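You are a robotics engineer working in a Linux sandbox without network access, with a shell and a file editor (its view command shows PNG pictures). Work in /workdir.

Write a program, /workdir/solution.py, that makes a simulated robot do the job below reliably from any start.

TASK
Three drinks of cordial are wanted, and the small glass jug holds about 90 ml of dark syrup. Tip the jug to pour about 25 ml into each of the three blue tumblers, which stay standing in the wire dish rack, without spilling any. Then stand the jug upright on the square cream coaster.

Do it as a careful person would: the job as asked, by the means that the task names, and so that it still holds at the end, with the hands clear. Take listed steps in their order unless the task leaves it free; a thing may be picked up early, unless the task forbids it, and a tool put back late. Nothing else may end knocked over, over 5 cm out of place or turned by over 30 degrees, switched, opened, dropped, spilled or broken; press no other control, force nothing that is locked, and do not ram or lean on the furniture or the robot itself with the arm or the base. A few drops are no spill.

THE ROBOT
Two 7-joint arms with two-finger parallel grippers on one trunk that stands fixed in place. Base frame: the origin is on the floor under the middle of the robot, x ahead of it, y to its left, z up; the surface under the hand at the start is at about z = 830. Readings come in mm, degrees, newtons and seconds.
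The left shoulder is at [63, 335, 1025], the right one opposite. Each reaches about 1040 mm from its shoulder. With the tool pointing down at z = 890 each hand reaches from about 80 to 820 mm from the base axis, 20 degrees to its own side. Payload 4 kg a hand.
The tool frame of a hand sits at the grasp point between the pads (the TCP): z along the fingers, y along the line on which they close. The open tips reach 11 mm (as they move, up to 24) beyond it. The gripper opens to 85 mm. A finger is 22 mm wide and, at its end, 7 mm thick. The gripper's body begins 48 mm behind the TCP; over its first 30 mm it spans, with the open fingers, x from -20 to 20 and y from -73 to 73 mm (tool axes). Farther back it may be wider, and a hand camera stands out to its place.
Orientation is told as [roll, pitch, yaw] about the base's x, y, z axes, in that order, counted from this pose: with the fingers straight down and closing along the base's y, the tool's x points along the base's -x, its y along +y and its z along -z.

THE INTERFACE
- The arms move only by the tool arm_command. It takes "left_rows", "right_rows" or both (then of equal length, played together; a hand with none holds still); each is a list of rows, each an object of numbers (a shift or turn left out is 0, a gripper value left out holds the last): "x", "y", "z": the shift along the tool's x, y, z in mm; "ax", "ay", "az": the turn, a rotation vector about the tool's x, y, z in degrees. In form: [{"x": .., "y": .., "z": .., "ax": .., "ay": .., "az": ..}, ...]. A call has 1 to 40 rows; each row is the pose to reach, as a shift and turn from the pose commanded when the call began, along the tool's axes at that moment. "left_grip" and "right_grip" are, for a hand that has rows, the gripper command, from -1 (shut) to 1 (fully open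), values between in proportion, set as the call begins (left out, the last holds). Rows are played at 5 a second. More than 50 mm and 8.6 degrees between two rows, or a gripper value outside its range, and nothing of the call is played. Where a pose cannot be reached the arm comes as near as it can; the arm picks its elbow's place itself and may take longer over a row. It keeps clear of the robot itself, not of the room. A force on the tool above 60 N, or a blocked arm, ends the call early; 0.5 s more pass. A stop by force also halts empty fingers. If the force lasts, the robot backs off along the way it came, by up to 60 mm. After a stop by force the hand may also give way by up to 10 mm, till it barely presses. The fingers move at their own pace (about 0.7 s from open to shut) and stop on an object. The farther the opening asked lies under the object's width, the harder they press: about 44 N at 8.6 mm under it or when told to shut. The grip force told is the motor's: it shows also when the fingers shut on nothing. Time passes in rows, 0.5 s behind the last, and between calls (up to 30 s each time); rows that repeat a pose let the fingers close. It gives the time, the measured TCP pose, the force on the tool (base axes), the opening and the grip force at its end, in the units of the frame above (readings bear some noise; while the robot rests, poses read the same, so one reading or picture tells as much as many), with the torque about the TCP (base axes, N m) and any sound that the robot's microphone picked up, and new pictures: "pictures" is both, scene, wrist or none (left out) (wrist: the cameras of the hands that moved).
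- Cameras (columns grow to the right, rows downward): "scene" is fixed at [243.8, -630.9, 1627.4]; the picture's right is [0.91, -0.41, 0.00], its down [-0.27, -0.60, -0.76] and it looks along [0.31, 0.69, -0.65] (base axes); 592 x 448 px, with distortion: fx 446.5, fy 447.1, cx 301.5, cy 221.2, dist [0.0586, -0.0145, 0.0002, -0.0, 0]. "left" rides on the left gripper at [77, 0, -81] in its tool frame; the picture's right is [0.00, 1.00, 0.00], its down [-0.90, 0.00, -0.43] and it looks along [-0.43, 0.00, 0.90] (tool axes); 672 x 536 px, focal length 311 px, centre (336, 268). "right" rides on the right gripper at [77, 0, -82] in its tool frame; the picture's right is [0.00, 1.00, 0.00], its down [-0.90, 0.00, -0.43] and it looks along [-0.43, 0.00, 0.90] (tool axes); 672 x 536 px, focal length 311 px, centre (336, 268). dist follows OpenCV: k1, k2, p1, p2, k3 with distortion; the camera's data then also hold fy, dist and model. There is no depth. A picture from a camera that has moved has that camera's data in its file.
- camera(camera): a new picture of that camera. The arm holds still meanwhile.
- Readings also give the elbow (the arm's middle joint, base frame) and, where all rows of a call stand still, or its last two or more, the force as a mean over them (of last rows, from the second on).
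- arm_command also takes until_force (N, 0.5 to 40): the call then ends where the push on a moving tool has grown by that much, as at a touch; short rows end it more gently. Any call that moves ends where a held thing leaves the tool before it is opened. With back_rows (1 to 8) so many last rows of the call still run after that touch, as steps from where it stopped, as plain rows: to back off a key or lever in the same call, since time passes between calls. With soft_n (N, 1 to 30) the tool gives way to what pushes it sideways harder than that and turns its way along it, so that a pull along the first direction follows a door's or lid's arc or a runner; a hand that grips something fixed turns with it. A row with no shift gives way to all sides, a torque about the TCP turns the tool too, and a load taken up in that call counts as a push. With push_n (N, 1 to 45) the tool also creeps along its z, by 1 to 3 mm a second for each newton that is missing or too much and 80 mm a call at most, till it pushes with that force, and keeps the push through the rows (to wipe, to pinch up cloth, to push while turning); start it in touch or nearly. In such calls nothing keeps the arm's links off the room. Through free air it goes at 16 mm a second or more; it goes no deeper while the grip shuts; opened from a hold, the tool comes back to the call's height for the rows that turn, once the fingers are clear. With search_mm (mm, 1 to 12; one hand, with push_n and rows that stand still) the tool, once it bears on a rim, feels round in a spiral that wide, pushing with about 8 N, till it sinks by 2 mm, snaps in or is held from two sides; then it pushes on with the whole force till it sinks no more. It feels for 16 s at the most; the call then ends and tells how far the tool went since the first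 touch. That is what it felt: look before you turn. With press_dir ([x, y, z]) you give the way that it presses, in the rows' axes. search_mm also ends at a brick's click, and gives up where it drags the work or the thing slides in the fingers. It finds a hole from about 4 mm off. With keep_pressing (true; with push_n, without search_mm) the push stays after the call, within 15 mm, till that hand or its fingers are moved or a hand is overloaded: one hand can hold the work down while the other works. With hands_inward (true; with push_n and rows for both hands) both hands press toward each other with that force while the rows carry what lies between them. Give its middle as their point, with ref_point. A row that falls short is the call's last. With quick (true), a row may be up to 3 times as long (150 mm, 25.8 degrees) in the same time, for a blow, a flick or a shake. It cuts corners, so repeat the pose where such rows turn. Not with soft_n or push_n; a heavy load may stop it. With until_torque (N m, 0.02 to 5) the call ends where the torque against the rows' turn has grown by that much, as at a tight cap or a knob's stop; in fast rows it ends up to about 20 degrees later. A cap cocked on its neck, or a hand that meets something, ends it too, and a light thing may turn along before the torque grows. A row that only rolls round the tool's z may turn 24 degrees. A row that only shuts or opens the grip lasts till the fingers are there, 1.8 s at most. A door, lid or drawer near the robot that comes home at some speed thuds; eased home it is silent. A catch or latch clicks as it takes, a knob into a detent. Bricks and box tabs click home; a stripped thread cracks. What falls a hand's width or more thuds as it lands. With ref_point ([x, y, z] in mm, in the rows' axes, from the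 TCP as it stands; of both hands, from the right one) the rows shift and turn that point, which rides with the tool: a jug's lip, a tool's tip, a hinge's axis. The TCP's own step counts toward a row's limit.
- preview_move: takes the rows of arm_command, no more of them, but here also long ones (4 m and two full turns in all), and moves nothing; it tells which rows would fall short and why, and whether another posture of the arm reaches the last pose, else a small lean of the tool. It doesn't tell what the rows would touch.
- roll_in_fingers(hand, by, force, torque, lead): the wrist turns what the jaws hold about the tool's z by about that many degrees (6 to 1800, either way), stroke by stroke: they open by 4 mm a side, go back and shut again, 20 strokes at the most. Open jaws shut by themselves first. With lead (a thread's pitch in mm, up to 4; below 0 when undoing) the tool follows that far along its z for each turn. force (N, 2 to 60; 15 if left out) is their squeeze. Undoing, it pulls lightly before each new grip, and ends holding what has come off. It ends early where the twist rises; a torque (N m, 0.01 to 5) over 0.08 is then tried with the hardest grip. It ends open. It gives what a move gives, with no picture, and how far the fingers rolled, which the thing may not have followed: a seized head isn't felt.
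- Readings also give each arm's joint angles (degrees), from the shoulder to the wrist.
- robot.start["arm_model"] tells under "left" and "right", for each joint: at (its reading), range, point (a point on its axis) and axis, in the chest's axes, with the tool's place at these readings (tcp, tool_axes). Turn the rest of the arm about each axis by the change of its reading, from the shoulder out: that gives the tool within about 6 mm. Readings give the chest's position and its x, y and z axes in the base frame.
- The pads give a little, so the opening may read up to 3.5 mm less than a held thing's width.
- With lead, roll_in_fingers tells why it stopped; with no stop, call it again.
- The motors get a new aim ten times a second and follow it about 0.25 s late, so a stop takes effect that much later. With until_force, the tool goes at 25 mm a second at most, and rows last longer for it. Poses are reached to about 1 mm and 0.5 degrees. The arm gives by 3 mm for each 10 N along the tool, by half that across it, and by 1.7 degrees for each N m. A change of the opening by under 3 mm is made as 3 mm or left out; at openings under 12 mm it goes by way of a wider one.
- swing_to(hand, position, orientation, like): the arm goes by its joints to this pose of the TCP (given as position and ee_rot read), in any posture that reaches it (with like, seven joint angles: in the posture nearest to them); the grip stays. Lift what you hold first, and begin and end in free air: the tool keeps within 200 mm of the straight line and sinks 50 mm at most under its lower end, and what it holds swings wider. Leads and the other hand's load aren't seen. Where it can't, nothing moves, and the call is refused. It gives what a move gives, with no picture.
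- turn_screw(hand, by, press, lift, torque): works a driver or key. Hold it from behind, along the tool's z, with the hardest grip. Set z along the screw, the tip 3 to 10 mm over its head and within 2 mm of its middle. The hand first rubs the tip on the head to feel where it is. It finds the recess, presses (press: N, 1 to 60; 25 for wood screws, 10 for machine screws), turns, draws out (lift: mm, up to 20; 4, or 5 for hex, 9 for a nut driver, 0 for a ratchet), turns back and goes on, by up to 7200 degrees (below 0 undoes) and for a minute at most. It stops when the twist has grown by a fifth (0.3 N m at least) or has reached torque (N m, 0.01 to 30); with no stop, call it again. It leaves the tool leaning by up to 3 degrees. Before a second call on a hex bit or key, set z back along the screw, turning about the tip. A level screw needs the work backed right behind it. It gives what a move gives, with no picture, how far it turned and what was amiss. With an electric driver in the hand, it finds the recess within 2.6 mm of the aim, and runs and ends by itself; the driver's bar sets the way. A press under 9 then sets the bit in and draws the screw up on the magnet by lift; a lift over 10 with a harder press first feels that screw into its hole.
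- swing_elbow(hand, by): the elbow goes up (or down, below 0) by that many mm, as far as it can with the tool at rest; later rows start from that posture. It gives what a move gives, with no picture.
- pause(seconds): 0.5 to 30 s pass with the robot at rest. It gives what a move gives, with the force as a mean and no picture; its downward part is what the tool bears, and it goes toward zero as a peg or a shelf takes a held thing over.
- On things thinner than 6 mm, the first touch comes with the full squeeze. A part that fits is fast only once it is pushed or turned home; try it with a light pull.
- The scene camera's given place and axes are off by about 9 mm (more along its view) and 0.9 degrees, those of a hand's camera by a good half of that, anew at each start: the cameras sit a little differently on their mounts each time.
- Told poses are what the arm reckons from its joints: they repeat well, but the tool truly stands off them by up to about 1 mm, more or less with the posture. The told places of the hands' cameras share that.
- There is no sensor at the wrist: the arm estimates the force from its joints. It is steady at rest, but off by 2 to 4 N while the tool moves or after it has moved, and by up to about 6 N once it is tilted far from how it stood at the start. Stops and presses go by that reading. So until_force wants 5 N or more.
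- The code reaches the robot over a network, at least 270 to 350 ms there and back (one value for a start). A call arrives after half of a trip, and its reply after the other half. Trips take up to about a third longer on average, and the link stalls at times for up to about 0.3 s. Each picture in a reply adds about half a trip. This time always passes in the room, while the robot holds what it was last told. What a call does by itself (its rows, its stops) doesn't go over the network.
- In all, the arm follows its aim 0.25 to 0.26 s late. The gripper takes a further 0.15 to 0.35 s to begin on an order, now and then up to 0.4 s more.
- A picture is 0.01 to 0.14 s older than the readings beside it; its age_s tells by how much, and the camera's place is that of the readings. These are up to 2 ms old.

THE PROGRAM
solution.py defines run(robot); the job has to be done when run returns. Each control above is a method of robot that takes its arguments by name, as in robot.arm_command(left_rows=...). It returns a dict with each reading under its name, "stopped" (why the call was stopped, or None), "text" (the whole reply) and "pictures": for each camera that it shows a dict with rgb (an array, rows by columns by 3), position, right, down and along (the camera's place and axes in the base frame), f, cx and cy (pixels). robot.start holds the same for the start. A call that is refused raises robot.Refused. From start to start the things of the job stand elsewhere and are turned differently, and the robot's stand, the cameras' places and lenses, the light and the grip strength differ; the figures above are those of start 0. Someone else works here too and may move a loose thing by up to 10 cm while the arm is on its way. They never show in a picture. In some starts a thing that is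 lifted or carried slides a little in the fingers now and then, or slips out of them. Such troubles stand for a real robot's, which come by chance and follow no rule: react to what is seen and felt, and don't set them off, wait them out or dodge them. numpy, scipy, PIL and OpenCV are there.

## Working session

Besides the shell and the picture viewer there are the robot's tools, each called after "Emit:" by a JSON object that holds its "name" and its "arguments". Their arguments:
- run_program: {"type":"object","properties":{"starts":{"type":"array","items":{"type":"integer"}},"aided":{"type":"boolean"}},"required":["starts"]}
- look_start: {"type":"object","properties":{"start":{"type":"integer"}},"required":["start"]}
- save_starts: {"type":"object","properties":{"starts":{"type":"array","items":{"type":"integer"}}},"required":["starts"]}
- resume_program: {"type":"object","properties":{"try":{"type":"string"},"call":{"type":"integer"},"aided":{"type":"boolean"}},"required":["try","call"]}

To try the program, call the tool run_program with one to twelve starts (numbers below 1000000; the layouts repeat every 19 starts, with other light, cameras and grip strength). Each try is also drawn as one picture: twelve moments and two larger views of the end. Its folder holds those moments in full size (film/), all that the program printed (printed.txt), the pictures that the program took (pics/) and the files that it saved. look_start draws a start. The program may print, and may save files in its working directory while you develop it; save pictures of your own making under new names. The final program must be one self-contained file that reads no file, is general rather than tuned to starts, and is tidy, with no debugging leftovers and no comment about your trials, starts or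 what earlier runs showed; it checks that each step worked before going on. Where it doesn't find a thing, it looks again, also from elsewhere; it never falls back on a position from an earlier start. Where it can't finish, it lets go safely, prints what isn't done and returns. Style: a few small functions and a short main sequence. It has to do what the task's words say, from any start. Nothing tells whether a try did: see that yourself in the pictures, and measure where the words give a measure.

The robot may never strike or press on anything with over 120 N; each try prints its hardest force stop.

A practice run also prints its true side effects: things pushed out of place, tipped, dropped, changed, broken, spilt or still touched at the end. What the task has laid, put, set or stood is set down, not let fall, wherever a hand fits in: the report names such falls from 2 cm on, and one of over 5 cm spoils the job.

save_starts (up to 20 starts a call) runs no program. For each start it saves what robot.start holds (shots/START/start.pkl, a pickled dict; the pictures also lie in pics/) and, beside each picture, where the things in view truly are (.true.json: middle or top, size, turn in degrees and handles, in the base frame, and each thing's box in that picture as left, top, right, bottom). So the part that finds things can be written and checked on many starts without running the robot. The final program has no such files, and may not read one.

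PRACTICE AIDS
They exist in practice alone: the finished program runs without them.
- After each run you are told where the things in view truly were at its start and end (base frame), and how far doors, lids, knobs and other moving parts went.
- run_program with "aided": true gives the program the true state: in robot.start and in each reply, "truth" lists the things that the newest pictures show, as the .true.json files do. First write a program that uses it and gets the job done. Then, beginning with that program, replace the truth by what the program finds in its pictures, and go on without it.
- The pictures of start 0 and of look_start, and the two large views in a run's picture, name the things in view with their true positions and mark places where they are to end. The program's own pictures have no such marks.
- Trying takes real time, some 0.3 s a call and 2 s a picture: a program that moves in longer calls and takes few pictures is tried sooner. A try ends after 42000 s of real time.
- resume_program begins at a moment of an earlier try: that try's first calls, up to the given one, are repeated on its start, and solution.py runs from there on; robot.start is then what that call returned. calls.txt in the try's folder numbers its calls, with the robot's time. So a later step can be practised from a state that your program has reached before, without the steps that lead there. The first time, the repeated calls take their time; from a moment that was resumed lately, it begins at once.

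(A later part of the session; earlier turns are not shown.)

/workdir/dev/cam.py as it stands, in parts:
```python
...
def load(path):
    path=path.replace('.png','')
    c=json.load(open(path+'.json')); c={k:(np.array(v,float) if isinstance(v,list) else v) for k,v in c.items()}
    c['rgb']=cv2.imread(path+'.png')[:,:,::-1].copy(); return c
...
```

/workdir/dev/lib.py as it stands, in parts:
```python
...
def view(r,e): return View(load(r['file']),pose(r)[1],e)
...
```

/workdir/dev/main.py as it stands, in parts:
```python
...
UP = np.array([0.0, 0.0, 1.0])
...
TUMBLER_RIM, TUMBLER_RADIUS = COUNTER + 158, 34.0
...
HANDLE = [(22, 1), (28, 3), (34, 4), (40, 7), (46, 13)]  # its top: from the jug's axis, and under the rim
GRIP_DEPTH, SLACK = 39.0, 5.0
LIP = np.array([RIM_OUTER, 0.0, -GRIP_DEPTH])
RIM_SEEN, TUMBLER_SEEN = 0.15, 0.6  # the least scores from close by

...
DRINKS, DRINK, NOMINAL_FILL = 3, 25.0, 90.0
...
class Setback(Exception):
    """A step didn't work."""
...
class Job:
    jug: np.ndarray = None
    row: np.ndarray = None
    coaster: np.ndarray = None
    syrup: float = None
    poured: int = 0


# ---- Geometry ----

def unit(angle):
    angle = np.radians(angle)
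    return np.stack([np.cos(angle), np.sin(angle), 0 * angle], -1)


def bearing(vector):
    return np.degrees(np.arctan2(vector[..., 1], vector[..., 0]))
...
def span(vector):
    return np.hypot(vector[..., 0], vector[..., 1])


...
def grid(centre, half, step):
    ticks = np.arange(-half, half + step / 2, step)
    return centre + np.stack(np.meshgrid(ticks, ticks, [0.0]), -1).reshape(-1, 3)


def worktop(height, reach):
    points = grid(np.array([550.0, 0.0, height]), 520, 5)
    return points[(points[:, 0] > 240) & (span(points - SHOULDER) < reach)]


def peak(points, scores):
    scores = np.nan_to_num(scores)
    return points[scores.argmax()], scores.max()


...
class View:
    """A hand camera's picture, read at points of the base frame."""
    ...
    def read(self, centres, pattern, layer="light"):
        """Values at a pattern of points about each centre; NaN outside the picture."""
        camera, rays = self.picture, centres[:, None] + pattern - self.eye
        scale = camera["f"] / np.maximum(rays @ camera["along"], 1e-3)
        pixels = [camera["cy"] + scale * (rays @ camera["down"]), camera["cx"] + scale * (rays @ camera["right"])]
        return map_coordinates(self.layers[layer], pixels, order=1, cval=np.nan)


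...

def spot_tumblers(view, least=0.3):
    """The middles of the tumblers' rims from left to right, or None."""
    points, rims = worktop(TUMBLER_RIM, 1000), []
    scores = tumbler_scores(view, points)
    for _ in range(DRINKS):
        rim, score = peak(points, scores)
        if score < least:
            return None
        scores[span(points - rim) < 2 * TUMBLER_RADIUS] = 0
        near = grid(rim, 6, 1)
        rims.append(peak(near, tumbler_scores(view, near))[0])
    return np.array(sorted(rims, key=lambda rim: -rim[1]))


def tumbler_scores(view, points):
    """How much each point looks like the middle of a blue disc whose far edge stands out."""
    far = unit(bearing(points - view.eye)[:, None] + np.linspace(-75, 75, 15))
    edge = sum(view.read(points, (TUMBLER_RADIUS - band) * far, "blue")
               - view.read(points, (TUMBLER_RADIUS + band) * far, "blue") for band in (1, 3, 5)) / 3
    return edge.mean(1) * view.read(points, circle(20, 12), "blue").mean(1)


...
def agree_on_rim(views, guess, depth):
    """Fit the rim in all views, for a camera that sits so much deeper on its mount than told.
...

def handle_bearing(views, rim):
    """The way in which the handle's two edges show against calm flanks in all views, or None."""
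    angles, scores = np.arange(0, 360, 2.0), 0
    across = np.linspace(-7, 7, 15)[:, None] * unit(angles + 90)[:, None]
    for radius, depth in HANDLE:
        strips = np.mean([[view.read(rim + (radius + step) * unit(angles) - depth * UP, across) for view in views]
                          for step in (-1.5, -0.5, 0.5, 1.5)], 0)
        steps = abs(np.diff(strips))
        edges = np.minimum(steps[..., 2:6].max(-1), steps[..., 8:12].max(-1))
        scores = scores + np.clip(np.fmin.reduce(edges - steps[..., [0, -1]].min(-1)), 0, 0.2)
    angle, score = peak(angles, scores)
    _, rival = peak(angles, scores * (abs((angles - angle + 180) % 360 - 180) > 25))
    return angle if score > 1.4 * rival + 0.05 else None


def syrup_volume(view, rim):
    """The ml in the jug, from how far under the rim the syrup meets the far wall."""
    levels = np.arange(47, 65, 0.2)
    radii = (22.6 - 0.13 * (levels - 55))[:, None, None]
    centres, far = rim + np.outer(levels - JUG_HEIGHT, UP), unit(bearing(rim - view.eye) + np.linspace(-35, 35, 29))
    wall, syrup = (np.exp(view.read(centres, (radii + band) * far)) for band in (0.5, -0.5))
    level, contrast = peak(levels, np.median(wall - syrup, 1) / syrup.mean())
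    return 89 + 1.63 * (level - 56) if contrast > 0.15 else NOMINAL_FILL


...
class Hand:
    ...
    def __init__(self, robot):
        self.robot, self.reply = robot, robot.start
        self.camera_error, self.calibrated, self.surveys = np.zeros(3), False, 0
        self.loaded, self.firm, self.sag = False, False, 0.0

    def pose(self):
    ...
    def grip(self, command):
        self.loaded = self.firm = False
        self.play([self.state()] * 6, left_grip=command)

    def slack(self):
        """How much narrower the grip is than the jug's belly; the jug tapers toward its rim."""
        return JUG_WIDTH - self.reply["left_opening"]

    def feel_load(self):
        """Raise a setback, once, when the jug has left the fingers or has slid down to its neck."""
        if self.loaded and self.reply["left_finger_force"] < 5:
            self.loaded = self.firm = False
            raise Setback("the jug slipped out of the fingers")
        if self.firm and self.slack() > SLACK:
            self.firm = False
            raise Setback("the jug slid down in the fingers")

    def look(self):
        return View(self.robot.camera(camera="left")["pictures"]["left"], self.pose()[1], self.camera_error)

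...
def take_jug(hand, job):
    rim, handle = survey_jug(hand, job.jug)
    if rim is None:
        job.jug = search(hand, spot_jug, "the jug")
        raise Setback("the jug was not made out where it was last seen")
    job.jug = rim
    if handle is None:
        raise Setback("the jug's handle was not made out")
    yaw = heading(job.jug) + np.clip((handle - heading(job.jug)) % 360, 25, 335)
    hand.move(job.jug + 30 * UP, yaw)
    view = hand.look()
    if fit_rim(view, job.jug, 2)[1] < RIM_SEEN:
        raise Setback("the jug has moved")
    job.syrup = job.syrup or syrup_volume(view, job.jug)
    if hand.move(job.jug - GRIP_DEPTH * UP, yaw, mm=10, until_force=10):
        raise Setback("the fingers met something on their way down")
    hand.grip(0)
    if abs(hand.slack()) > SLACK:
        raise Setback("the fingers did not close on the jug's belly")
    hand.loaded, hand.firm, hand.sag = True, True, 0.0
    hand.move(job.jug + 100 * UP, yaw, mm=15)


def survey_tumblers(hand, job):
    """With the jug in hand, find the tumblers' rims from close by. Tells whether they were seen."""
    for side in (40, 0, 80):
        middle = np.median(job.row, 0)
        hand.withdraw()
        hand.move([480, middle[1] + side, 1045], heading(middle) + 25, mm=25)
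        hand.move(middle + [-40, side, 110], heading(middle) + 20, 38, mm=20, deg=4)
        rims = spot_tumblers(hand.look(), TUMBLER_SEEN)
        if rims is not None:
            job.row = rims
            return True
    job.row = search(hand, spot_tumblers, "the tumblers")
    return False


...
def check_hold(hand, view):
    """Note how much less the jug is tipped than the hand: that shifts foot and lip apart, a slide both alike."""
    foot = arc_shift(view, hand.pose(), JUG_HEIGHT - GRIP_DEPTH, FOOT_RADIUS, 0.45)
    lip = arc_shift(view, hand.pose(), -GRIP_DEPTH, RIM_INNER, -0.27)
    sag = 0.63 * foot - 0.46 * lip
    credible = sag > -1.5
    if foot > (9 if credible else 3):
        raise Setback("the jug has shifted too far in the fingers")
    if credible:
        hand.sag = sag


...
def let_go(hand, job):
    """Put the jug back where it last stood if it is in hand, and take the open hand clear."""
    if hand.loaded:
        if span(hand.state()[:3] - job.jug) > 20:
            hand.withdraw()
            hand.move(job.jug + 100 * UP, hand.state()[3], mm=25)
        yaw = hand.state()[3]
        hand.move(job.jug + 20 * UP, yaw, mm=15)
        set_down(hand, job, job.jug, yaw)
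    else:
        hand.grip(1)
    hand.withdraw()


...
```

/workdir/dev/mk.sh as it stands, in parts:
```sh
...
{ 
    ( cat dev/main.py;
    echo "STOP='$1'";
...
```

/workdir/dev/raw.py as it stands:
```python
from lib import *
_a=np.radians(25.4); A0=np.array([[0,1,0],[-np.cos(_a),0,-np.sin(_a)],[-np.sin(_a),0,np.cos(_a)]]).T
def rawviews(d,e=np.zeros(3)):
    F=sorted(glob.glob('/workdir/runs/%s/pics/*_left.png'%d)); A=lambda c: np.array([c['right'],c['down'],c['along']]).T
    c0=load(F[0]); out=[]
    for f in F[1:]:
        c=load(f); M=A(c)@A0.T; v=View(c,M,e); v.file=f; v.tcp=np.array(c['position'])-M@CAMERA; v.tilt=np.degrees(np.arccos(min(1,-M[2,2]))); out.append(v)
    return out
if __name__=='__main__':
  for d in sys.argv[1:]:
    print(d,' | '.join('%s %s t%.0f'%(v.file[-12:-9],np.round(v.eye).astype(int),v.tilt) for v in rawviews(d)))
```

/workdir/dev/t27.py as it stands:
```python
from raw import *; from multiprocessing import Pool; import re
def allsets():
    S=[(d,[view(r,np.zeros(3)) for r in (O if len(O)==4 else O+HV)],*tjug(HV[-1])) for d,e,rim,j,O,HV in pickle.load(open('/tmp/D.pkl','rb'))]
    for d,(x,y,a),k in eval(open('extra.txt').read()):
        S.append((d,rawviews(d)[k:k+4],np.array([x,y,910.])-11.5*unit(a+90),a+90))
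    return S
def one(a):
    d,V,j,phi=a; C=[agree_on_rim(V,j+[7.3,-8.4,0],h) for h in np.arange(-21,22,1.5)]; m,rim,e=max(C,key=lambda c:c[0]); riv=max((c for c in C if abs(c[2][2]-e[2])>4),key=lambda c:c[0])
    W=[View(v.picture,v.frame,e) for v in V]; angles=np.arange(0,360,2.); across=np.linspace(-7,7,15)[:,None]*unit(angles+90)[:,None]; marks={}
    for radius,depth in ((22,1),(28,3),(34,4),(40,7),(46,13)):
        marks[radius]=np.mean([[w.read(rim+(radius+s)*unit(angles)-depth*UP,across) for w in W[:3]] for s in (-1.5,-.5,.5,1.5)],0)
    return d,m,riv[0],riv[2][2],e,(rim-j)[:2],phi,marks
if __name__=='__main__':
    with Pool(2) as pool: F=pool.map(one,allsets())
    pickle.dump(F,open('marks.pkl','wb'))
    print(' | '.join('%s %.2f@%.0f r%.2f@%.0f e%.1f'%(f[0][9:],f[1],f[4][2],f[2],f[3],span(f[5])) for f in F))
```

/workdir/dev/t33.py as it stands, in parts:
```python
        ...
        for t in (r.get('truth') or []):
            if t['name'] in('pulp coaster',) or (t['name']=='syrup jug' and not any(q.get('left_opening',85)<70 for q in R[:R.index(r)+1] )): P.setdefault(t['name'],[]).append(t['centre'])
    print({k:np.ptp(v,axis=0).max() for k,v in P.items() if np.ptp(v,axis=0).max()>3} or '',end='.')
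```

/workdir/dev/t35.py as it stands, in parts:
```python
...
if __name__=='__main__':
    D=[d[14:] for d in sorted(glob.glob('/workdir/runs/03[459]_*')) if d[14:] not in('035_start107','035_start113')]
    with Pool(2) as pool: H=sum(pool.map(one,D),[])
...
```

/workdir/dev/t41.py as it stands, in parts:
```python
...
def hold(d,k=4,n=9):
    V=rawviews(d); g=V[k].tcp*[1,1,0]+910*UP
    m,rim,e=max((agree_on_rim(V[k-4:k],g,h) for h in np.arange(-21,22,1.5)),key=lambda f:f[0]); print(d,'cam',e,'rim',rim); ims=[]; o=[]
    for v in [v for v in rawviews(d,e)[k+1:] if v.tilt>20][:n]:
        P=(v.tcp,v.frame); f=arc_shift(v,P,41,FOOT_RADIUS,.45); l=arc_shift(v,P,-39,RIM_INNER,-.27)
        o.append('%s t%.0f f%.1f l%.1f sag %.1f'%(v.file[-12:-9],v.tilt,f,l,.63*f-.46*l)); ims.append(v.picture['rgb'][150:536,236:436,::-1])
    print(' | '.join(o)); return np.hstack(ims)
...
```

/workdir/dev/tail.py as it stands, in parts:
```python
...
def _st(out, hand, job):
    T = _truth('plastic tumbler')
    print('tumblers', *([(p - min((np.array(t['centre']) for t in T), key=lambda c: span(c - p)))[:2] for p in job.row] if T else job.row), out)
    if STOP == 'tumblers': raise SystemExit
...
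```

View /tmp/m.png

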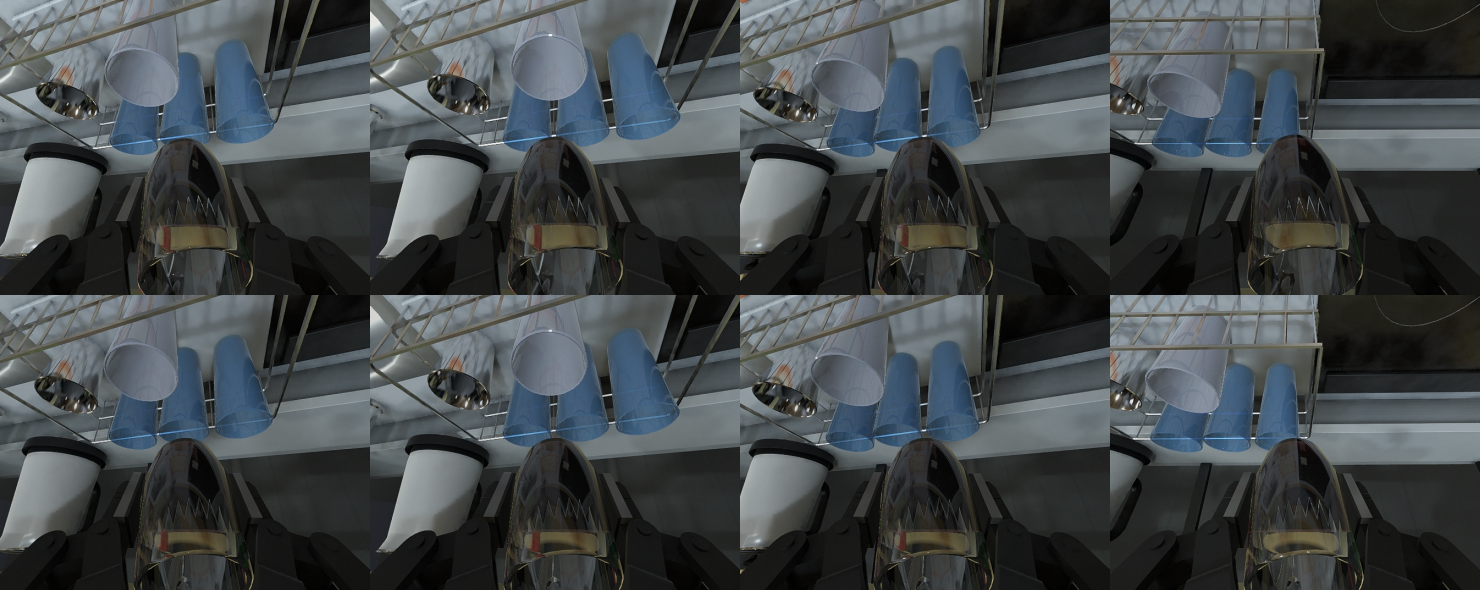

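View /tmp/n.png

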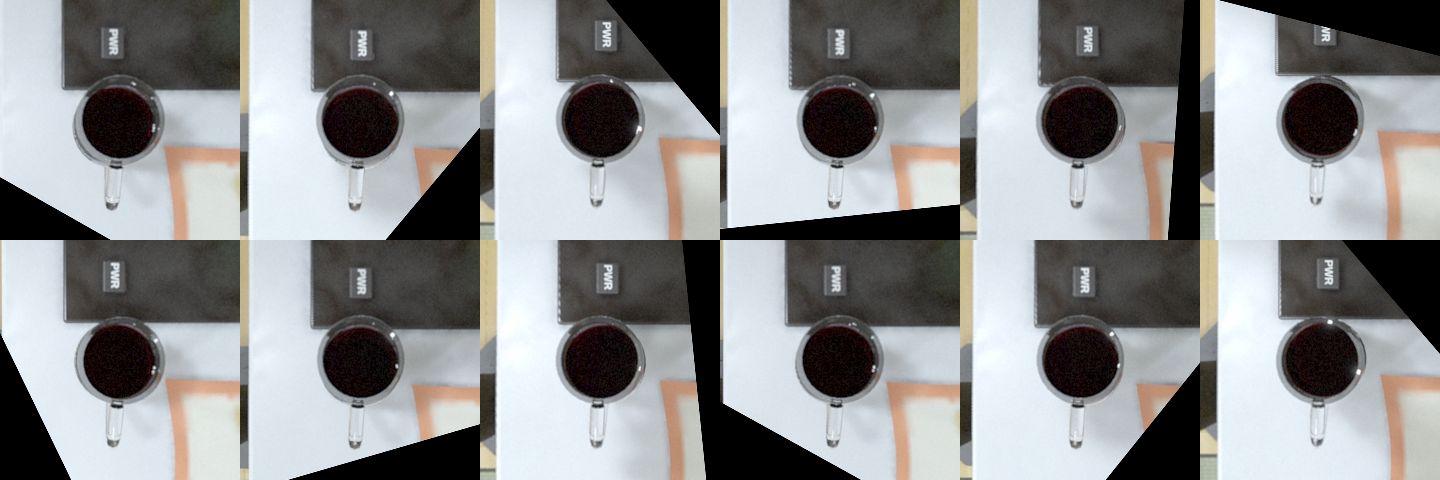

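```bash
cd /workdir/dev; ls ../shots | tr '\n' ' '; ls ../shots/1 ../shots/1/pics; cat > t43.py <<'E'
from raw import *; from multiprocessing import Pool; import json
import t27
def truejug(start):
    for d in glob.glob('/workdir/shots/*'):
        if int(d.split('/')[-1])%19==start%19:
            for f in glob.glob(d+'/pics/*.true.json')+glob.glob(d+'/*.true.json'):
                T=json.load(open(f)); T=T if isinstance(T,list) else T.get('things',T)
                for t in T:
                    if t['name']=='syrup jug': phi=t['yaw']+90; return np.array(t['centre'])-11.5*unit(phi)+[0,0,40],phi
def sets(runs):
    S=[]
    for d in runs:
        V=rawviews(d); j,phi=truejug(int(d.split('start')[1])); k=0
        while k<len(V)-3:
            if abs(V[k].tcp[2]-941)<8: break
            if all(v.tilt<5 and abs(v.tcp[2]-970)<8 for v in V[k:k+4]): S.append((d+'/%d'%k,V[k:k+4],j,phi)); k+=4
            else: k+=1
    return S
def one(a):
    d,V,j,phi=a; C=[agree_on_rim(V,j+[3.3,-4.4,0],h) for h in np.arange(-21,22,1.5)]; m,rim,e=max(C,key=lambda c:c[0])
    W=[View(v.picture,v.frame,e) for v in V]; angles=np.arange(0,360,2.); across=np.linspace(-7,7,15)[:,None]*unit(angles+90)[:,None]; marks={}
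    for radius,depth in HANDLE:
        marks[radius]=np.mean([[w.read(rim+(radius+s)*unit(angles)-depth*UP,across) for w in W] for s in (-1.5,-.5,.5,1.5)],0)
    return d,m,0,0,e,(rim-j)[:2],phi,marks
if __name__=='__main__':
    runs=[d[14:] for d in sorted(glob.glob('/workdir/runs/03[59]_*')+glob.glob('/workdir/runs/042_*'))]
    with Pool(2) as pool: F=pool.map(one,t27.allsets()+sets(runs))
    pickle.dump(F,open('marks4.pkl','wb')); print(len(F),'least merit',sorted((round(f[1],2),f[0]) for f in F)[:4],'max err',max(span(f[5]) for f in F))
E
timeout 560 python3 t43.py
```

```text
0 1 10 11 12 13 14 15 16 17 18 2 3 4 5 6 7 8 9 ../shots/1:
pics
start.pkl

../shots/1/pics:
000_left.json
000_left.png
000_left.true.json
000_right.json
000_right.png
000_right.true.json
000_scene.json
000_scene.png
000_scene.true.json
48 least merit [(np.float64(0.17), '042_start122/12'), (np.float64(0.19), '021_start8'), (np.float64(0.2), '042_start122/0'), (np.float64(0.21), '017_start3')] max err 3.0221234215193213
```

```bash
cd /workdir/dev; cat > t44.py <<'E'
from raw import *
import warnings; warnings.simplefilter('ignore')
F=pickle.load(open('marks4.pkl','rb')); angles=np.arange(0,360,2.)
def rough(s):
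    d=abs(np.diff(s,axis=-1)); return np.minimum(d[...,2:6].max(-1),d[...,8:12].max(-1))-np.minimum(d[...,0],d[...,-1])
def con(s):
    middle,flanks=s[...,5:10].mean(-1),s[...,[0,-1]]; return np.maximum(flanks.min(-1)-middle,middle-flanks.max(-1))
def ev(f):
    o=[]
    for x in F:
        sc=f(x[7]); a,s=peak(angles,sc); r=peak(angles,sc*(abs((angles-a+180)%360-180)>25))[1]; o.append((s,r,(a-x[6]+180)%360-180))
    o=np.array(o); K=np.argsort(o[:,0]/(o[:,1]+.03)); return 'err %.0f '%abs(o[:,2]).max()+' '.join('%s:%d/%d'%(F[k][0][9:],100*o[k,0],100*o[k,1]) for k in K[:6])
R=lambda m,n,c=.2:np.array([np.clip(np.fmin.reduce(rough(m[r][:n])),0,c) for r in m])
for n,f in {
 'now':lambda m:R(m,3).sum(0),
 'four':lambda m:R(m,4).sum(0),
 'both':lambda m:R(m,4).sum(0)+R(m,3).sum(0),
 'clip.1':lambda m:R(m,3,.1).sum(0),
 'clip.05':lambda m:2*R(m,3,.05).sum(0),
 'four clip.1':lambda m:R(m,4,.1).sum(0),
 'geo':lambda m:5*(np.exp(np.log(R(m,3)+.005).mean(0))-.005),
 'geo4':lambda m:5*(np.exp(np.log(R(m,4)+.005).mean(0))-.005),
 'root x rest':lambda m:2.5*np.sqrt(R(m,3)[0]*R(m,3)[1:].sum(0)),
 'rootcon x rest':lambda m:np.sqrt(np.clip(np.nanmean(con(m[22][:3]),0),0,.5)*R(m,3).sum(0)),
 'in x out':lambda m:2*np.sqrt(R(m,3)[:2].sum(0)*R(m,3)[2:].sum(0)),
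 'in x out4':lambda m:2*np.sqrt(R(m,4)[:2].sum(0)*R(m,4)[2:].sum(0)),
 }.items(): print('%-14s'%n,ev(f))
x=[x for x in F if x[0]=='042_start122/0'][0]; sc=R(x[7],3); 
for a in (266,96,100): print(a,sc[:,a//2].round(2).tolist())
E
python3 t44.py
```

```text
now            err 4 122/0:65/48 122/8:63/47 122/12:66/44 122/4:67/43 2:21/9 8:66/25
four           err 5 32:24/16 112/0:8/3 2:12/6 122/0:35/24 8:30/17 8:27/15
both           err 4 122/0:98/69 122/8:108/58 122/12:110/57 2:33/15 8:80/40 8:85/41
clip.1         err 4 122/8:42/31 122/12:46/30 122/0:45/28 122/4:44/27 22:35/17 2:21/9
clip.05        err 4 122/8:49/42 122/12:50/40 122/0:50/36 22:42/28 122/4:50/32 117/0:50/32
four clip.1    err 5 32:24/16 112/0:8/3 2:12/6 122/0:33/22 8:27/14 27:26/13
geo            err 4 122/8:55/35 122/0:59/28 122/12:60/28 2:19/5 122/4:60/19 22:40/9
geo4           err 5 112/0:5/2 108/0:10/4 107/0:9/3 2:9/3 27:23/11 32:21/9
root x rest    err 6 122/8:73/34 122/12:75/32 117/0:76/22 122/0:75/20 32:71/18 27:75/18
rootcon x rest err 4 122/8:56/29 122/0:57/26 2:28/11 122/12:57/22 122/4:58/22 8:59/20
in x out       err 4 122/8:62/36 122/12:65/27 122/0:65/24 2:21/5 117/0:66/18 108/0:59/15
in x out4      err 5 32:23/13 112/0:8/2 27:26/12 8:26/11 8:30/13 2:12/3
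266 [0.20000000298023224, 0.09000000357627869, 0.07000000029802322, 0.09000000357627869, 0.20000000298023224]
96 [0.029999999329447746, 0.019999999552965164, 0.009999999776482582, 0.0, 0.029999999329447746]
100 [0.05999999865889549, 0.0, 0.0, 0.009999999776482582, 0.019999999552965164]
```

```bash
cd /workdir; python3 - <<'E'
p='dev/main.py'; s=open(p).read()
def rep(a,b):
    global s
    assert s.count(a)==1,a
    s=s.replace(a,b)
i=s.index("def handle_bearing("); j=s.index("def syrup_volume(")
s=s[:i]+'''def handle_bearing(views, rim):
    """The way in which both the handle's root and its bow show two edges and a calm flank in all views, or None."""
    angles, marks = np.arange(0, 360, 2.0), []
    across = np.linspace(-7, 7, 15)[:, None] * unit(angles + 90)[:, None]
    for radius, depth in HANDLE:
        strips = np.mean([[view.read(rim + (radius + step) * unit(angles) - depth * UP, across) for view in views]
                          for step in (-1.5, -0.5, 0.5, 1.5)], 0)
        steps = abs(np.diff(strips))
        edges = np.minimum(steps[..., 2:6].max(-1), steps[..., 8:12].max(-1))
        marks.append(np.clip(np.fmin.reduce(edges - steps[..., [0, -1]].min(-1)), 0, 0.2))
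    scores = np.sqrt(marks[0] * sum(marks[1:]))
    angle, score = peak(angles, scores)
    _, rival = peak(angles, scores * (abs((angles - angle + 180) % 360 - 180) > 25))
    return angle if score > 1.4 * rival + 0.02 else None


'''+s[j:]
i=s.index("def spot_tumblers("); j=s.index("def tumbler_scores(")
s=s[:i]+'''def spot_tumblers(view):
    rims, score = fit_tumblers(view)
    return rims if score > TUMBLER_GLIMPSED else None


def fit_tumblers(view):
    """The middles of the tumblers' rims from left to right, and the score of the least clear one."""
    points, rims = worktop(TUMBLER_RIM, 1000), []
    scores = tumbler_scores(view, points)
    for _ in range(DRINKS):
        rim, score = peak(points, scores)
        scores[span(points - rim) < 2 * TUMBLER_RADIUS] = 0
        near = grid(rim, 6, 1)
        rims.append(peak(near, tumbler_scores(view, near))[0])
    return np.array(sorted(rims, key=lambda rim: -rim[1])), score


'''+s[j:]
rep("RIM_SEEN, TUMBLER_SEEN = 0.15, 0.6  # the least scores from close by","RIM_SEEN, TUMBLER_SEEN, TUMBLER_GLIMPSED = 0.15, 0.6, 0.25  # the least scores in a picture")
rep("    for side in (40, 0, 80):","    for side in (40, 20, 0, 80):")
rep('''        rims = spot_tumblers(hand.look(), TUMBLER_SEEN)
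        if rims is not None:
            job.row = rims
            return True
''','''        rims, score = fit_tumblers(hand.look())
        if score > TUMBLER_GLIMPSED:
            job.row = rims
        if score > TUMBLER_SEEN:
            return True
''')
rep('''    credible = sag > -1.5
    if foot > (9 if credible else 3):
        raise Setback("the jug has shifted too far in the fingers")
    if credible:
        hand.sag = sag
''','''    if sag > -1.5:
        hand.sag, hand.foot = sag, foot
    if foot > min(hand.foot + 3.5, 9):
        raise Setback("the jug has shifted too far in the fingers")
''')
rep("        self.loaded, self.firm, self.sag = False, False, 0.0\n","        self.loaded, self.firm, self.sag, self.foot = False, False, 0.0, 0.0\n")
rep("    hand.loaded, hand.firm, hand.sag = True, True, 0.0\n","    hand.loaded, hand.firm, hand.sag, hand.foot = True, True, 0.0, 0.0\n")
open(p,'w').write(s)
E
cd dev; cat > t45.py <<'E'
from raw import *; import json
runs=sorted(glob.glob('/workdir/runs/03[459]_*')+glob.glob('/workdir/runs/042_*'))+sorted(glob.glob('/workdir/shots/*'))
for d in runs:
    n=int(d.split('start')[-1].split('/')[-1])%19; T=[t for f in glob.glob('/workdir/shots/%d/pics/*.true.json'%n) for t in (lambda T:T if isinstance(T,list) else T['things'])(json.load(open(f))) if t['name']=='plastic tumbler']
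    c=np.median(np.unique([t['centre'] for t in T],axis=0),0); o=[]
    for side in ('right','left'):
        r,s=fit_tumblers(View(load(d+'/pics/000_%s.png'%side))); o.append((s,(np.median(r,0)-c)[:2]))
    s,e=([x for x in o if x[0]>.25]+[(0,None)])[0]
    if e is None or span(e)>25 or s<.35: print(d[9:],' '.join('%.2f %s'%x for x in o))
E
python3 t45.py
```

```text
runs/042_start126 0.31 [-62.  -9.] 0.19 [21. 69.]
shots/18 0.31 [-9. -4.] 0.16 [-31.  87.]
shots/2 0.51 [-44.  -9.] 0.17 [-17.  83.]
shots/3 0.29 [-15.  -9.] 0.20 [22. 75.]
```

```bash
cd /workdir; python3 - <<'E'
p='dev/main.py'; s=open(p).read()
def rep(a,b,n=1):
    global s
    assert s.count(a)==n,(a,s.count(a))
    s=s.replace(a,b)
rep('''    poured: int = 0

''','''    poured: int = 0


@dataclass
class Hold:
    """How the jug sits in the fingers: whether by its belly, how much less tipped, its foot how far shifted."""
    firm: bool = True
    sag: float = 0.0
    foot: float = 0.0

''')
rep('''        self.robot, self.reply = robot, robot.start
''','''        self.robot, self.reply, self.hold = robot, robot.start, None
''')
rep("        self.loaded, self.firm, self.sag, self.foot = False, False, 0.0, 0.0\n","")
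rep("    hand.loaded, hand.firm, hand.sag, hand.foot = True, True, 0.0, 0.0\n","    hand.hold = Hold()\n")
rep("self.loaded = self.firm = False","self.hold = None",2)
rep("if self.loaded and","if self.hold and")
rep("if self.firm and self.slack() > SLACK:\n            self.firm = False","if self.hold and self.hold.firm and self.slack() > SLACK:\n            self.hold.firm = False")
rep("if hand.loaded:","if hand.hold:")
s=s.replace("hand.sag","hand.hold.sag").replace("hand.foot","hand.hold.foot")
rep('''    """Note how much less the jug is tipped than the hand: that shifts foot and lip apart, a slide both alike."""''',
'''    """Note the jug's sag, if it shows: a sag shifts the foot and the lip apart, a mere slide both alike."""''')
open(p,'w').write(s)
E
awk 'length>120{print FILENAME": "FNR}' dev/main.py; grep -n "loaded" dev/main.py; python3 -m pyflakes dev/main.py 2>&1 | head; cp dev/main.py solution.py; cd dev; cat > t46.py <<'E'
from t43 import *
import warnings; warnings.simplefilter('ignore')
runs=[d[14:] for d in sorted(glob.glob('/workdir/runs/03[59]_*')+glob.glob('/workdir/runs/042_*'))]; out=[]
for (d,V,j,phi),f in zip(t27.allsets()+sets(runs),pickle.load(open('marks4.pkl','rb'))):
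    a=handle_bearing([View(v.picture,v.frame,f[4]) for v in V[:3]],j+np.r_[f[5],0]); out.append(None if a is None else round((a-phi+180)%360-180))
print(out)
E
python3 t46.py
```

```text
python3.13: No module named pyflakes
[0, 2, 3, 0, 1, 0, 6, 0, 1, -2, -1, 2, 1, 0, -1, 0, 2, 1, 1, 0, -2, 1, -1, -1, -1, -2, 2, 2, 3, 1, 2, 0, 0, -1, 1, 1, -1, 1, -1, -1, 0, 0, 0, 0, 2, 2, -2, 1]
```

Emit:
{"name": "run_program", "arguments": {"starts": [136,141,145,200,201,202]}}

```text
start 136: the program ran to its end; ended at 128 s after 50 calls; force stops 0; side effects: none; picture: runs/045_start136/film.png
truly, at the start (base frame, mm): syrup jug middle [303.0, -68.0, 870.0], turned -80.0 degrees; plastic tumbler middle [758.0, 20.0, 913.0], turned 0.0 degrees; plastic tumbler middle [758.0, -60.0, 913.0], turned 0.0 degrees; plastic tumbler middle [758.0, -140.0, 913.0], turned 0.0 degrees; pulp coaster middle [575.0, 229.0, 837.0], turned 154.0 degrees; induction hob power button middle [355.0, 115.0, 838.0], slid to -0.0 (shut 0.0, open 2.0); induction hob right up button middle [355.0, 205.0, 838.0], slid to -0.0 (shut 0.0, open 2.0); induction hob right down button middle [355.0, 245.0, 838.0], slid to -0.0 (shut 0.0, open 2.0); induction hob right zone button middle [355.0, 295.0, 838.0], slid to -0.0 (shut 0.0, open 2.0); dish cloth middle [504.0, -102.0, 831.0], its own corners [[395.0, 37.0, 831.0], [391.0, -230.0, 831.0], [605.0, -237.0, 831.0], [609.0, 30.0, 832.0]], 100% lying open; skimmer middle [748.0, -170.0, 1369.0], turned -90.0 degrees; wooden spatula middle [752.0, -279.0, 1331.0], turned -90.0 degrees
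truly, at the end (base frame, mm): syrup jug middle [587.0, 238.0, 878.0], turned -48.0 degrees; plastic tumbler middle [758.0, 20.0, 913.0], turned 0.0 degrees; plastic tumbler middle [758.0, -60.0, 913.0], turned 0.0 degrees; plastic tumbler middle [758.0, -140.0, 913.0], turned 0.0 degrees; pulp coaster middle [575.0, 229.0, 837.0], turned 154.0 degrees; induction hob right zone button middle [355.0, 295.0, 838.0], slid to -0.0 (shut 0.0, open 2.0); induction hob right down button middle [355.0, 245.0, 838.0], slid to -0.0 (shut 0.0, open 2.0); induction hob right up button middle [355.0, 205.0, 838.0], slid to -0.0 (shut 0.0, open 2.0); induction hob power button middle [355.0, 115.0, 838.0], slid to -0.0 (shut 0.0, open 2.0); kitchen tap middle [750.0, -572.0, 986.0], turned to -0.0 degrees (shut 0.0, open 28.0); wooden spatula middle [752.0, -279.0, 1331.0], turned -90.0 degrees; sealed food box middle [832.0, -600.0, 1240.0], turned 0.0 degrees; chopstick pot middle [668.0, -80.0, 903.0], turned 0.0 degrees; sealed food box middle [832.0, -600.0, 1300.0], turned 0.0 degrees; dish cloth middle [504.0, -102.0, 831.0], its own corners [[395.0, 37.0, 831.0], [391.0, -230.0, 831.0], [605.0, -237.0, 831.0], [609.0, 30.0, 832.0]], 100% lying open
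truly, parts that move: induction hob power button slides from 0 (shut) to 2 (open) mm: -0 at the start, -0 to -0 on the way, -0 at the end; induction hob right up button slides from 0 (shut) to 2 (open) mm: -0 at the start, -0 to -0 on the way, -0 at the end; induction hob right down button slides from 0 (shut) to 2 (open) mm: -0 at the start, -0 to -0 on the way, -0 at the end; induction hob right zone button slides from 0 (shut) to 2 (open) mm: -0 at the start, -0 to -0 on the way, -0 at the end; kitchen tap turns from 0 (shut) to 28 (open) degrees: -0 at the start, -0 to -0 on the way, -0 at the end; chopstick drawer slides from 0 (shut) to 351 (open) mm: 0 at the start, 0 to 0 on the way, 0 at the end; bowl drawer slides from 0 (shut) to 351 (open) mm: 0 at the start, 0 to 0 on the way, 0 at the end; kettle lid turns from 0 (shut) to 82 (open) degrees: -0 at the start, -0 to -0 on the way, -0 at the end

start 141: the program ran to its end; ended at 133 s after 50 calls; force stops 0; side effects: none; picture: runs/045_start141/film.png
truly, at the start (base frame, mm): syrup jug middle [353.0, 87.0, 870.0], turned 176.0 degrees; plastic tumbler middle [758.0, 70.0, 913.0], turned 0.0 degrees; plastic tumbler middle [758.0, -10.0, 913.0], turned 0.0 degrees; plastic tumbler middle [758.0, -90.0, 913.0], turned 0.0 degrees; pulp coaster middle [581.0, 340.0, 837.0], turned 145.0 degrees; induction hob power button middle [355.0, 165.0, 838.0], slid to -0.0 (shut 0.0, open 2.0); induction hob right up button middle [355.0, 255.0, 838.0], slid to -0.0 (shut 0.0, open 2.0); induction hob right down button middle [355.0, 295.0, 838.0], slid to -0.0 (shut 0.0, open 2.0); skimmer middle [748.0, -120.0, 1369.0], turned -90.0 degrees; dish cloth middle [504.0, -52.0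, 831.0], its own corners [[395.0, 87.0, 831.0], [391.0, -180.0, 831.0], [605.0, -187.0, 831.0], [609.0, 80.0, 832.0]], 100% lying open; induction hob right zone button middle [355.0, 345.0, 838.0], slid to -0.0 (shut 0.0, open 2.0); wooden spatula middle [752.0, -229.0, 1331.0], turned -90.0 degrees; chopstick pot middle [668.0, -30.0, 903.0], turned 0.0 degrees
truly, at the end (base frame, mm): syrup jug middle [588.0, 351.0, 878.0], turned -27.0 degrees; plastic tumbler middle [758.0, -10.0, 913.0], turned 0.0 degrees; plastic tumbler middle [758.0, -90.0, 913.0], turned 0.0 degrees; pulp coaster middle [581.0, 340.0, 837.0], turned 145.0 degrees; induction hob right zone button middle [355.0, 345.0, 838.0], slid to -0.0 (shut 0.0, open 2.0); induction hob right down button middle [355.0, 295.0, 838.0], slid to -0.0 (shut 0.0, open 2.0); induction hob right up button middle [355.0, 255.0, 838.0], slid to -0.0 (shut 0.0, open 2.0); induction hob power button middle [355.0, 165.0, 838.0], slid to -0.0 (shut 0.0, open 2.0); kitchen tap middle [750.0, -522.0, 986.0], turned to -0.0 degrees (shut 0.0, open 28.0); sealed food box middle [832.0, -550.0, 1240.0], turned 0.0 degrees; sealed food box middle [832.0, -550.0, 1300.0], turned 0.0 degrees
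truly, parts that move: induction hob power button slides from 0 (shut) to 2 (open) mm: -0 at the start, -0 to -0 on the way, -0 at the end; induction hob right up button slides from 0 (shut) to 2 (open) mm: -0 at the start, -0 to -0 on the way, -0 at the end; induction hob right down button slides from 0 (shut) to 2 (open) mm: -0 at the start, -0 to -0 on the way, -0 at the end; induction hob right zone button slides from 0 (shut) to 2 (open) mm: -0 at the start, -0 to -0 on the way, -0 at the end; kitchen tap turns from 0 (shut) to 28 (open) degrees: -0 at the start, -0 to -0 on the way, -0 at the end; chopstick drawer slides from 0 (shut) to 351 (open) mm: 0 at the start, 0 to 0 on the way, 0 at the end; induction hob left up button slides from 0 (shut) to 2 (open) mm: -0 at the start, -0 to -0 on the way, -0 at the end; bowl drawer slides from 0 (shut) to 351 (open) mm: 0 at the start, 0 to 0 on the way, 0 at the end

start 145: the program ran to its end; ended at 131 s after 50 calls; force stops 0; side effects: none; picture: runs/045_start145/film.png
truly, at the start (base frame, mm): syrup jug middle [307.0, -207.0, 870.0], turned 3.0 degrees; plastic tumbler middle [758.0, -30.0, 913.0], turned 0.0 degrees; plastic tumbler middle [758.0, -110.0, 913.0], turned 0.0 degrees; plastic tumbler middle [758.0, -190.0, 913.0], turned 0.0 degrees; pulp coaster middle [553.0, 108.0, 837.0], turned 75.0 degrees; induction hob right up button middle [355.0, 155.0, 838.0], slid to -0.0 (shut 0.0, open 2.0); induction hob right down button middle [355.0, 195.0, 838.0], slid to -0.0 (shut 0.0, open 2.0); induction hob power button middle [355.0, 65.0, 838.0], slid to -0.0 (shut 0.0, open 2.0); induction hob right zone button middle [355.0, 245.0, 838.0], slid to -0.0 (shut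 0.0, open 2.0); dish cloth middle [504.0, -152.0, 831.0], its own corners [[395.0, -13.0, 831.0], [391.0, -280.0, 831.0], [605.0, -287.0, 831.0], [609.0, -20.0, 832.0]], 100% lying open; skimmer middle [748.0, -220.0, 1369.0], turned -90.0 degrees; chopstick pot middle [668.0, -130.0, 903.0], turned 0.0 degrees
truly, at the end (base frame, mm): syrup jug middle [560.0, 116.0, 878.0], turned -48.0 degrees; plastic tumbler middle [758.0, -30.0, 913.0], turned 0.0 degrees; pulp coaster middle [553.0, 108.0, 837.0], turned 75.0 degrees; induction hob right up button middle [355.0, 155.0, 838.0], slid to -0.0 (shut 0.0, open 2.0); induction hob right down button middle [355.0, 195.0, 838.0], slid to -0.0 (shut 0.0, open 2.0); induction hob power button middle [355.0, 65.0, 838.0], slid to -0.0 (shut 0.0, open 2.0); dish cloth middle [504.0, -152.0, 831.0], its own corners [[395.0, -13.0, 831.0], [391.0, -280.0, 831.0], [605.0, -287.0, 831.0], [609.0, -20.0, 832.0]], 100% lying open; wooden spatula middle [752.0, -329.0, 1331.0], turned -90.0 degrees; kitchen tap middle [750.0, -622.0, 986.0], turned to -0.0 degrees (shut 0.0, open 28.0); sealed food box middle [832.0, -650.0, 1240.0], turned 0.0 degrees; dish rack middle [718.0, -150.0, 892.0], turned -90.0 degrees; sealed food box middle [832.0, -650.0, 1300.0], turned 0.0 degrees
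truly, parts that move: induction hob right up button slides from 0 (shut) to 2 (open) mm: -0 at the start, -0 to -0 on the way, -0 at the end; induction hob right down button slides from 0 (shut) to 2 (open) mm: -0 at the start, -0 to -0 on the way, -0 at the end; induction hob power button slides from 0 (shut) to 2 (open) mm: -0 at the start, -0 to -0 on the way, -0 at the end; induction hob right zone button slides from 0 (shut) to 2 (open) mm: -0 at the start, -0 to -0 on the way, -0 at the end; kitchen tap turns from 0 (shut) to 28 (open) degrees: -0 at the start, -0 to -0 on the way, -0 at the end; chopstick drawer slides from 0 (shut) to 351 (open) mm: 0 at the start, 0 to 0 on the way, 0 at the end; bowl drawer slides from 0 (shut) to 351 (open) mm: 0 at the start, 0 to 0 on the way, 0 at the end; kettle lid turns from 0 (shut) to 82 (open) degrees: -0 at the start, -0 to -0 on the way, -0 at the end

start 200: the program ran to its end; ended at 131 s after 50 calls; force stops 0; side effects: none; picture: runs/045_start200/film.png
truly, at the start (base frame, mm): syrup jug middle [335.0, -25.0, 870.0], turned 82.0 degrees; plastic tumbler middle [758.0, 20.0, 913.0], turned 0.0 degrees; plastic tumbler middle [758.0, -60.0, 913.0], turned 0.0 degrees; plastic tumbler middle [758.0, -140.0, 913.0], turned 0.0 degrees; pulp coaster middle [550.0, 261.0, 837.0], turned -22.0 degrees; induction hob power button middle [355.0, 115.0, 838.0], slid to -0.0 (shut 0.0, open 2.0); induction hob right up button middle [355.0, 205.0, 838.0], slid to -0.0 (shut 0.0, open 2.0); induction hob right down button middle [355.0, 245.0, 838.0], slid to -0.0 (shut 0.0, open 2.0); induction hob right zone button middle [355.0, 295.0, 838.0], slid to -0.0 (shut 0.0, open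 2.0); dish cloth middle [504.0, -102.0, 831.0], its own corners [[395.0, 37.0, 831.0], [391.0, -230.0, 831.0], [605.0, -237.0, 831.0], [609.0, 30.0, 832.0]], 100% lying open; skimmer middle [748.0, -170.0, 1369.0], turned -90.0 degrees; wooden spatula middle [752.0, -279.0, 1331.0], turned -90.0 degrees; chopstick pot middle [668.0, -80.0, 903.0], turned 0.0 degrees
truly, at the end (base frame, mm): syrup jug middle [558.0, 271.0, 878.0], turned -32.0 degrees; plastic tumbler middle [758.0, -60.0, 913.0], turned 0.0 degrees; plastic tumbler middle [758.0, -140.0, 913.0], turned 0.0 degrees; pulp coaster middle [550.0, 261.0, 837.0], turned -22.0 degrees; induction hob right zone button middle [355.0, 295.0, 838.0], slid to -0.0 (shut 0.0, open 2.0); induction hob right down button middle [355.0, 245.0, 838.0], slid to -0.0 (shut 0.0, open 2.0); induction hob right up button middle [355.0, 205.0, 838.0], slid to -0.0 (shut 0.0, open 2.0); induction hob left up button middle [355.0, 475.0, 838.0], slid to -0.0 (shut 0.0, open 2.0); induction hob power button middle [355.0, 115.0, 838.0], slid to -0.0 (shut 0.0, open 2.0); kitchen tap middle [750.0, -572.0, 986.0], turned to -0.0 degrees (shut 0.0, open 28.0); wooden spatula middle [752.0, -279.0, 1331.0], turned -90.0 degrees; sealed food box middle [832.0, -600.0, 1240.0], turned 0.0 degrees; sealed food box middle [832.0, -600.0, 1300.0], turned 0.0 degrees
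truly, parts that move: induction hob power button slides from 0 (shut) to 2 (open) mm: -0 at the start, -0 to -0 on the way, -0 at the end; induction hob right up button slides from 0 (shut) to 2 (open) mm: -0 at the start, -0 to -0 on the way, -0 at the end; induction hob right down button slides from 0 (shut) to 2 (open) mm: -0 at the start, -0 to -0 on the way, -0 at the end; induction hob right zone button slides from 0 (shut) to 2 (open) mm: -0 at the start, -0 to -0 on the way, -0 at the end; kitchen tap turns from 0 (shut) to 28 (open) degrees: -0 at the start, -0 to -0 on the way, -0 at the end; chopstick drawer slides from 0 (shut) to 351 (open) mm: 0 at the start, 0 to 0 on the way, 0 at the end; bowl drawer slides from 0 (shut) to 351 (open) mm: 0 at the start, 0 to 0 on the way, 0 at the end; kettle lid turns from 0 (shut) to 82 (open) degrees: -0 at the start, -0 to -0 on the way, -0 at the end

start 201: the program ran to its end; ended at 126 s after 50 calls; force stops 0; side effects: none; picture: runs/045_start201/film.png
truly, at the start (base frame, mm): syrup jug middle [312.0, -79.0, 870.0], turned 128.0 degrees; plastic tumbler middle [758.0, 20.0, 913.0], turned 0.0 degrees; plastic tumbler middle [758.0, -60.0, 913.0], turned 0.0 degrees; plastic tumbler middle [758.0, -140.0, 913.0], turned 0.0 degrees; pulp coaster middle [562.0, 158.0, 837.0], turned -168.0 degrees; induction hob power button middle [355.0, 115.0, 838.0], slid to -0.0 (shut 0.0, open 2.0); induction hob right up button middle [355.0, 205.0, 838.0], slid to -0.0 (shut 0.0, open 2.0); induction hob right down button middle [355.0, 245.0, 838.0], slid to -0.0 (shut 0.0, open 2.0); induction hob right zone button middle [355.0, 295.0, 838.0], slid to -0.0 (shut 0.0, open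 2.0); dish cloth middle [504.0, -102.0, 831.0], its own corners [[395.0, 37.0, 831.0], [391.0, -230.0, 831.0], [605.0, -237.0, 831.0], [609.0, 30.0, 832.0]], 100% lying open; skimmer middle [748.0, -170.0, 1369.0], turned -90.0 degrees; wooden spatula middle [752.0, -279.0, 1331.0], turned -90.0 degrees
truly, at the end (base frame, mm): syrup jug middle [562.0, 169.0, 878.0], turned -12.0 degrees; plastic tumbler middle [758.0, 20.0, 913.0], turned 0.0 degrees; plastic tumbler middle [758.0, -60.0, 913.0], turned 0.0 degrees; plastic tumbler middle [758.0, -140.0, 913.0], turned 0.0 degrees; pulp coaster middle [562.0, 158.0, 837.0], turned -168.0 degrees; induction hob right up button middle [355.0, 205.0, 838.0], slid to -0.0 (shut 0.0, open 2.0); induction hob right down button middle [355.0, 245.0, 838.0], slid to -0.0 (shut 0.0, open 2.0); induction hob right zone button middle [355.0, 295.0, 838.0], slid to -0.0 (shut 0.0, open 2.0); induction hob power button middle [355.0, 115.0, 838.0], slid to -0.0 (shut 0.0, open 2.0); dish cloth middle [504.0, -102.0, 831.0], its own corners [[395.0, 37.0, 831.0], [391.0, -230.0, 831.0], [605.0, -237.0, 831.0], [609.0, 30.0, 832.0]], 100% lying open; kitchen tap middle [750.0, -572.0, 986.0], turned to -0.0 degrees (shut 0.0, open 28.0); wooden spatula middle [752.0, -279.0, 1331.0], turned -90.0 degrees; sealed food box middle [832.0, -600.0, 1240.0], turned 0.0 degrees; chopstick drawer middle [441.0, -60.0, 710.0], slid to 0.0 (shut 0.0, open 351.0); sealed food box middle [832.0, -600.0, 1300.0], turned 0.0 degrees; dish rack middle [718.0, -100.0, 892.0], turned -90.0 degrees
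truly, parts that move: induction hob power button slides from 0 (shut) to 2 (open) mm: -0 at the start, -0 to -0 on the way, -0 at the end; induction hob right up button slides from 0 (shut) to 2 (open) mm: -0 at the start, -0 to -0 on the way, -0 at the end; induction hob right down button slides from 0 (shut) to 2 (open) mm: -0 at the start, -0 to -0 on the way, -0 at the end; induction hob right zone button slides from 0 (shut) to 2 (open) mm: -0 at the start, -0 to -0 on the way, -0 at the end; kitchen tap turns from 0 (shut) to 28 (open) degrees: -0 at the start, -0 to -0 on the way, -0 at the end; chopstick drawer slides from 0 (shut) to 351 (open) mm: 0 at the start, 0 to 0 on the way, 0 at the end; bowl drawer slides from 0 (shut) to 351 (open) mm: 0 at the start, 0 to 0 on the way, 0 at the end; kettle lid turns from 0 (shut) to 82 (open) degrees: -0 at the start, -0 to -0 on the way, -0 at the end

start 202: the program ran to its end; ended at 130 s after 50 calls; force stops 0; side effects: none; picture: runs/045_start202/film.png
truly, at the start (base frame, mm): syrup jug middle [307.0, -207.0, 870.0], turned 3.0 degrees; plastic tumbler middle [758.0, -30.0, 913.0], turned 0.0 degrees; plastic tumbler middle [758.0, -110.0, 913.0], turned 0.0 degrees; plastic tumbler middle [758.0, -190.0, 913.0], turned 0.0 degrees; pulp coaster middle [553.0, 108.0, 837.0], turned 75.0 degrees; induction hob power button middle [355.0, 65.0, 838.0], slid to -0.0 (shut 0.0, open 2.0); induction hob right up button middle [355.0, 155.0, 838.0], slid to -0.0 (shut 0.0, open 2.0); induction hob right down button middle [355.0, 195.0, 838.0], slid to -0.0 (shut 0.0, open 2.0); induction hob right zone button middle [355.0, 245.0, 838.0], slid to -0.0 (shut 0.0, open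 2.0); skimmer middle [748.0, -220.0, 1369.0], turned -90.0 degrees; dish cloth middle [504.0, -152.0, 831.0], its own corners [[395.0, -13.0, 831.0], [391.0, -280.0, 831.0], [605.0, -287.0, 831.0], [609.0, -20.0, 832.0]], 100% lying open
truly, at the end (base frame, mm): syrup jug middle [559.0, 118.0, 878.0], turned -31.0 degrees; plastic tumbler middle [758.0, -30.0, 913.0], turned 0.0 degrees; plastic tumbler middle [758.0, -110.0, 913.0], turned 0.0 degrees; plastic tumbler middle [758.0, -190.0, 913.0], turned 0.0 degrees; pulp coaster middle [553.0, 108.0, 837.0], turned 75.0 degrees; induction hob right up button middle [355.0, 155.0, 838.0], slid to -0.0 (shut 0.0, open 2.0); induction hob right down button middle [355.0, 195.0, 838.0], slid to -0.0 (shut 0.0, open 2.0); induction hob right zone button middle [355.0, 245.0, 838.0], slid to -0.0 (shut 0.0, open 2.0); induction hob power button middle [355.0, 65.0, 838.0], slid to -0.0 (shut 0.0, open 2.0); chopstick pot middle [668.0, -130.0, 903.0], turned 0.0 degrees; dish cloth middle [504.0, -152.0, 831.0], its own corners [[395.0, -13.0, 831.0], [391.0, -280.0, 831.0], [605.0, -287.0, 831.0], [609.0, -20.0, 832.0]], 100% lying open; wooden spatula middle [752.0, -329.0, 1331.0], turned -90.0 degrees; kitchen tap middle [750.0, -622.0, 986.0], turned to -0.0 degrees (shut 0.0, open 28.0); sealed food box middle [832.0, -650.0, 1240.0], turned 0.0 degrees; dish rack middle [718.0, -150.0, 892.0], turned -90.0 degrees; sealed food box middle [832.0, -650.0, 1300.0], turned 0.0 degrees
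truly, parts that move: induction hob power button slides from 0 (shut) to 2 (open) mm: -0 at the start, -0 to -0 on the way, -0 at the end; induction hob right up button slides from 0 (shut) to 2 (open) mm: -0 at the start, -0 to -0 on the way, -0 at the end; induction hob right down button slides from 0 (shut) to 2 (open) mm: -0 at the start, -0 to -0 on the way, -0 at the end; induction hob right zone button slides from 0 (shut) to 2 (open) mm: -0 at the start, -0 to -0 on the way, -0 at the end; kitchen tap turns from 0 (shut) to 28 (open) degrees: -0 at the start, -0 to -0 on the way, -0 at the end; chopstick drawer slides from 0 (shut) to 351 (open) mm: 0 at the start, 0 to 0 on the way, 0 at the end; bowl drawer slides from 0 (shut) to 351 (open) mm: 0 at the start, 0 to 0 on the way, 0 at the end; kettle lid turns from 0 (shut) to 82 (open) degrees: -0 at the start, -0 to -0 on the way, -0 at the end
```

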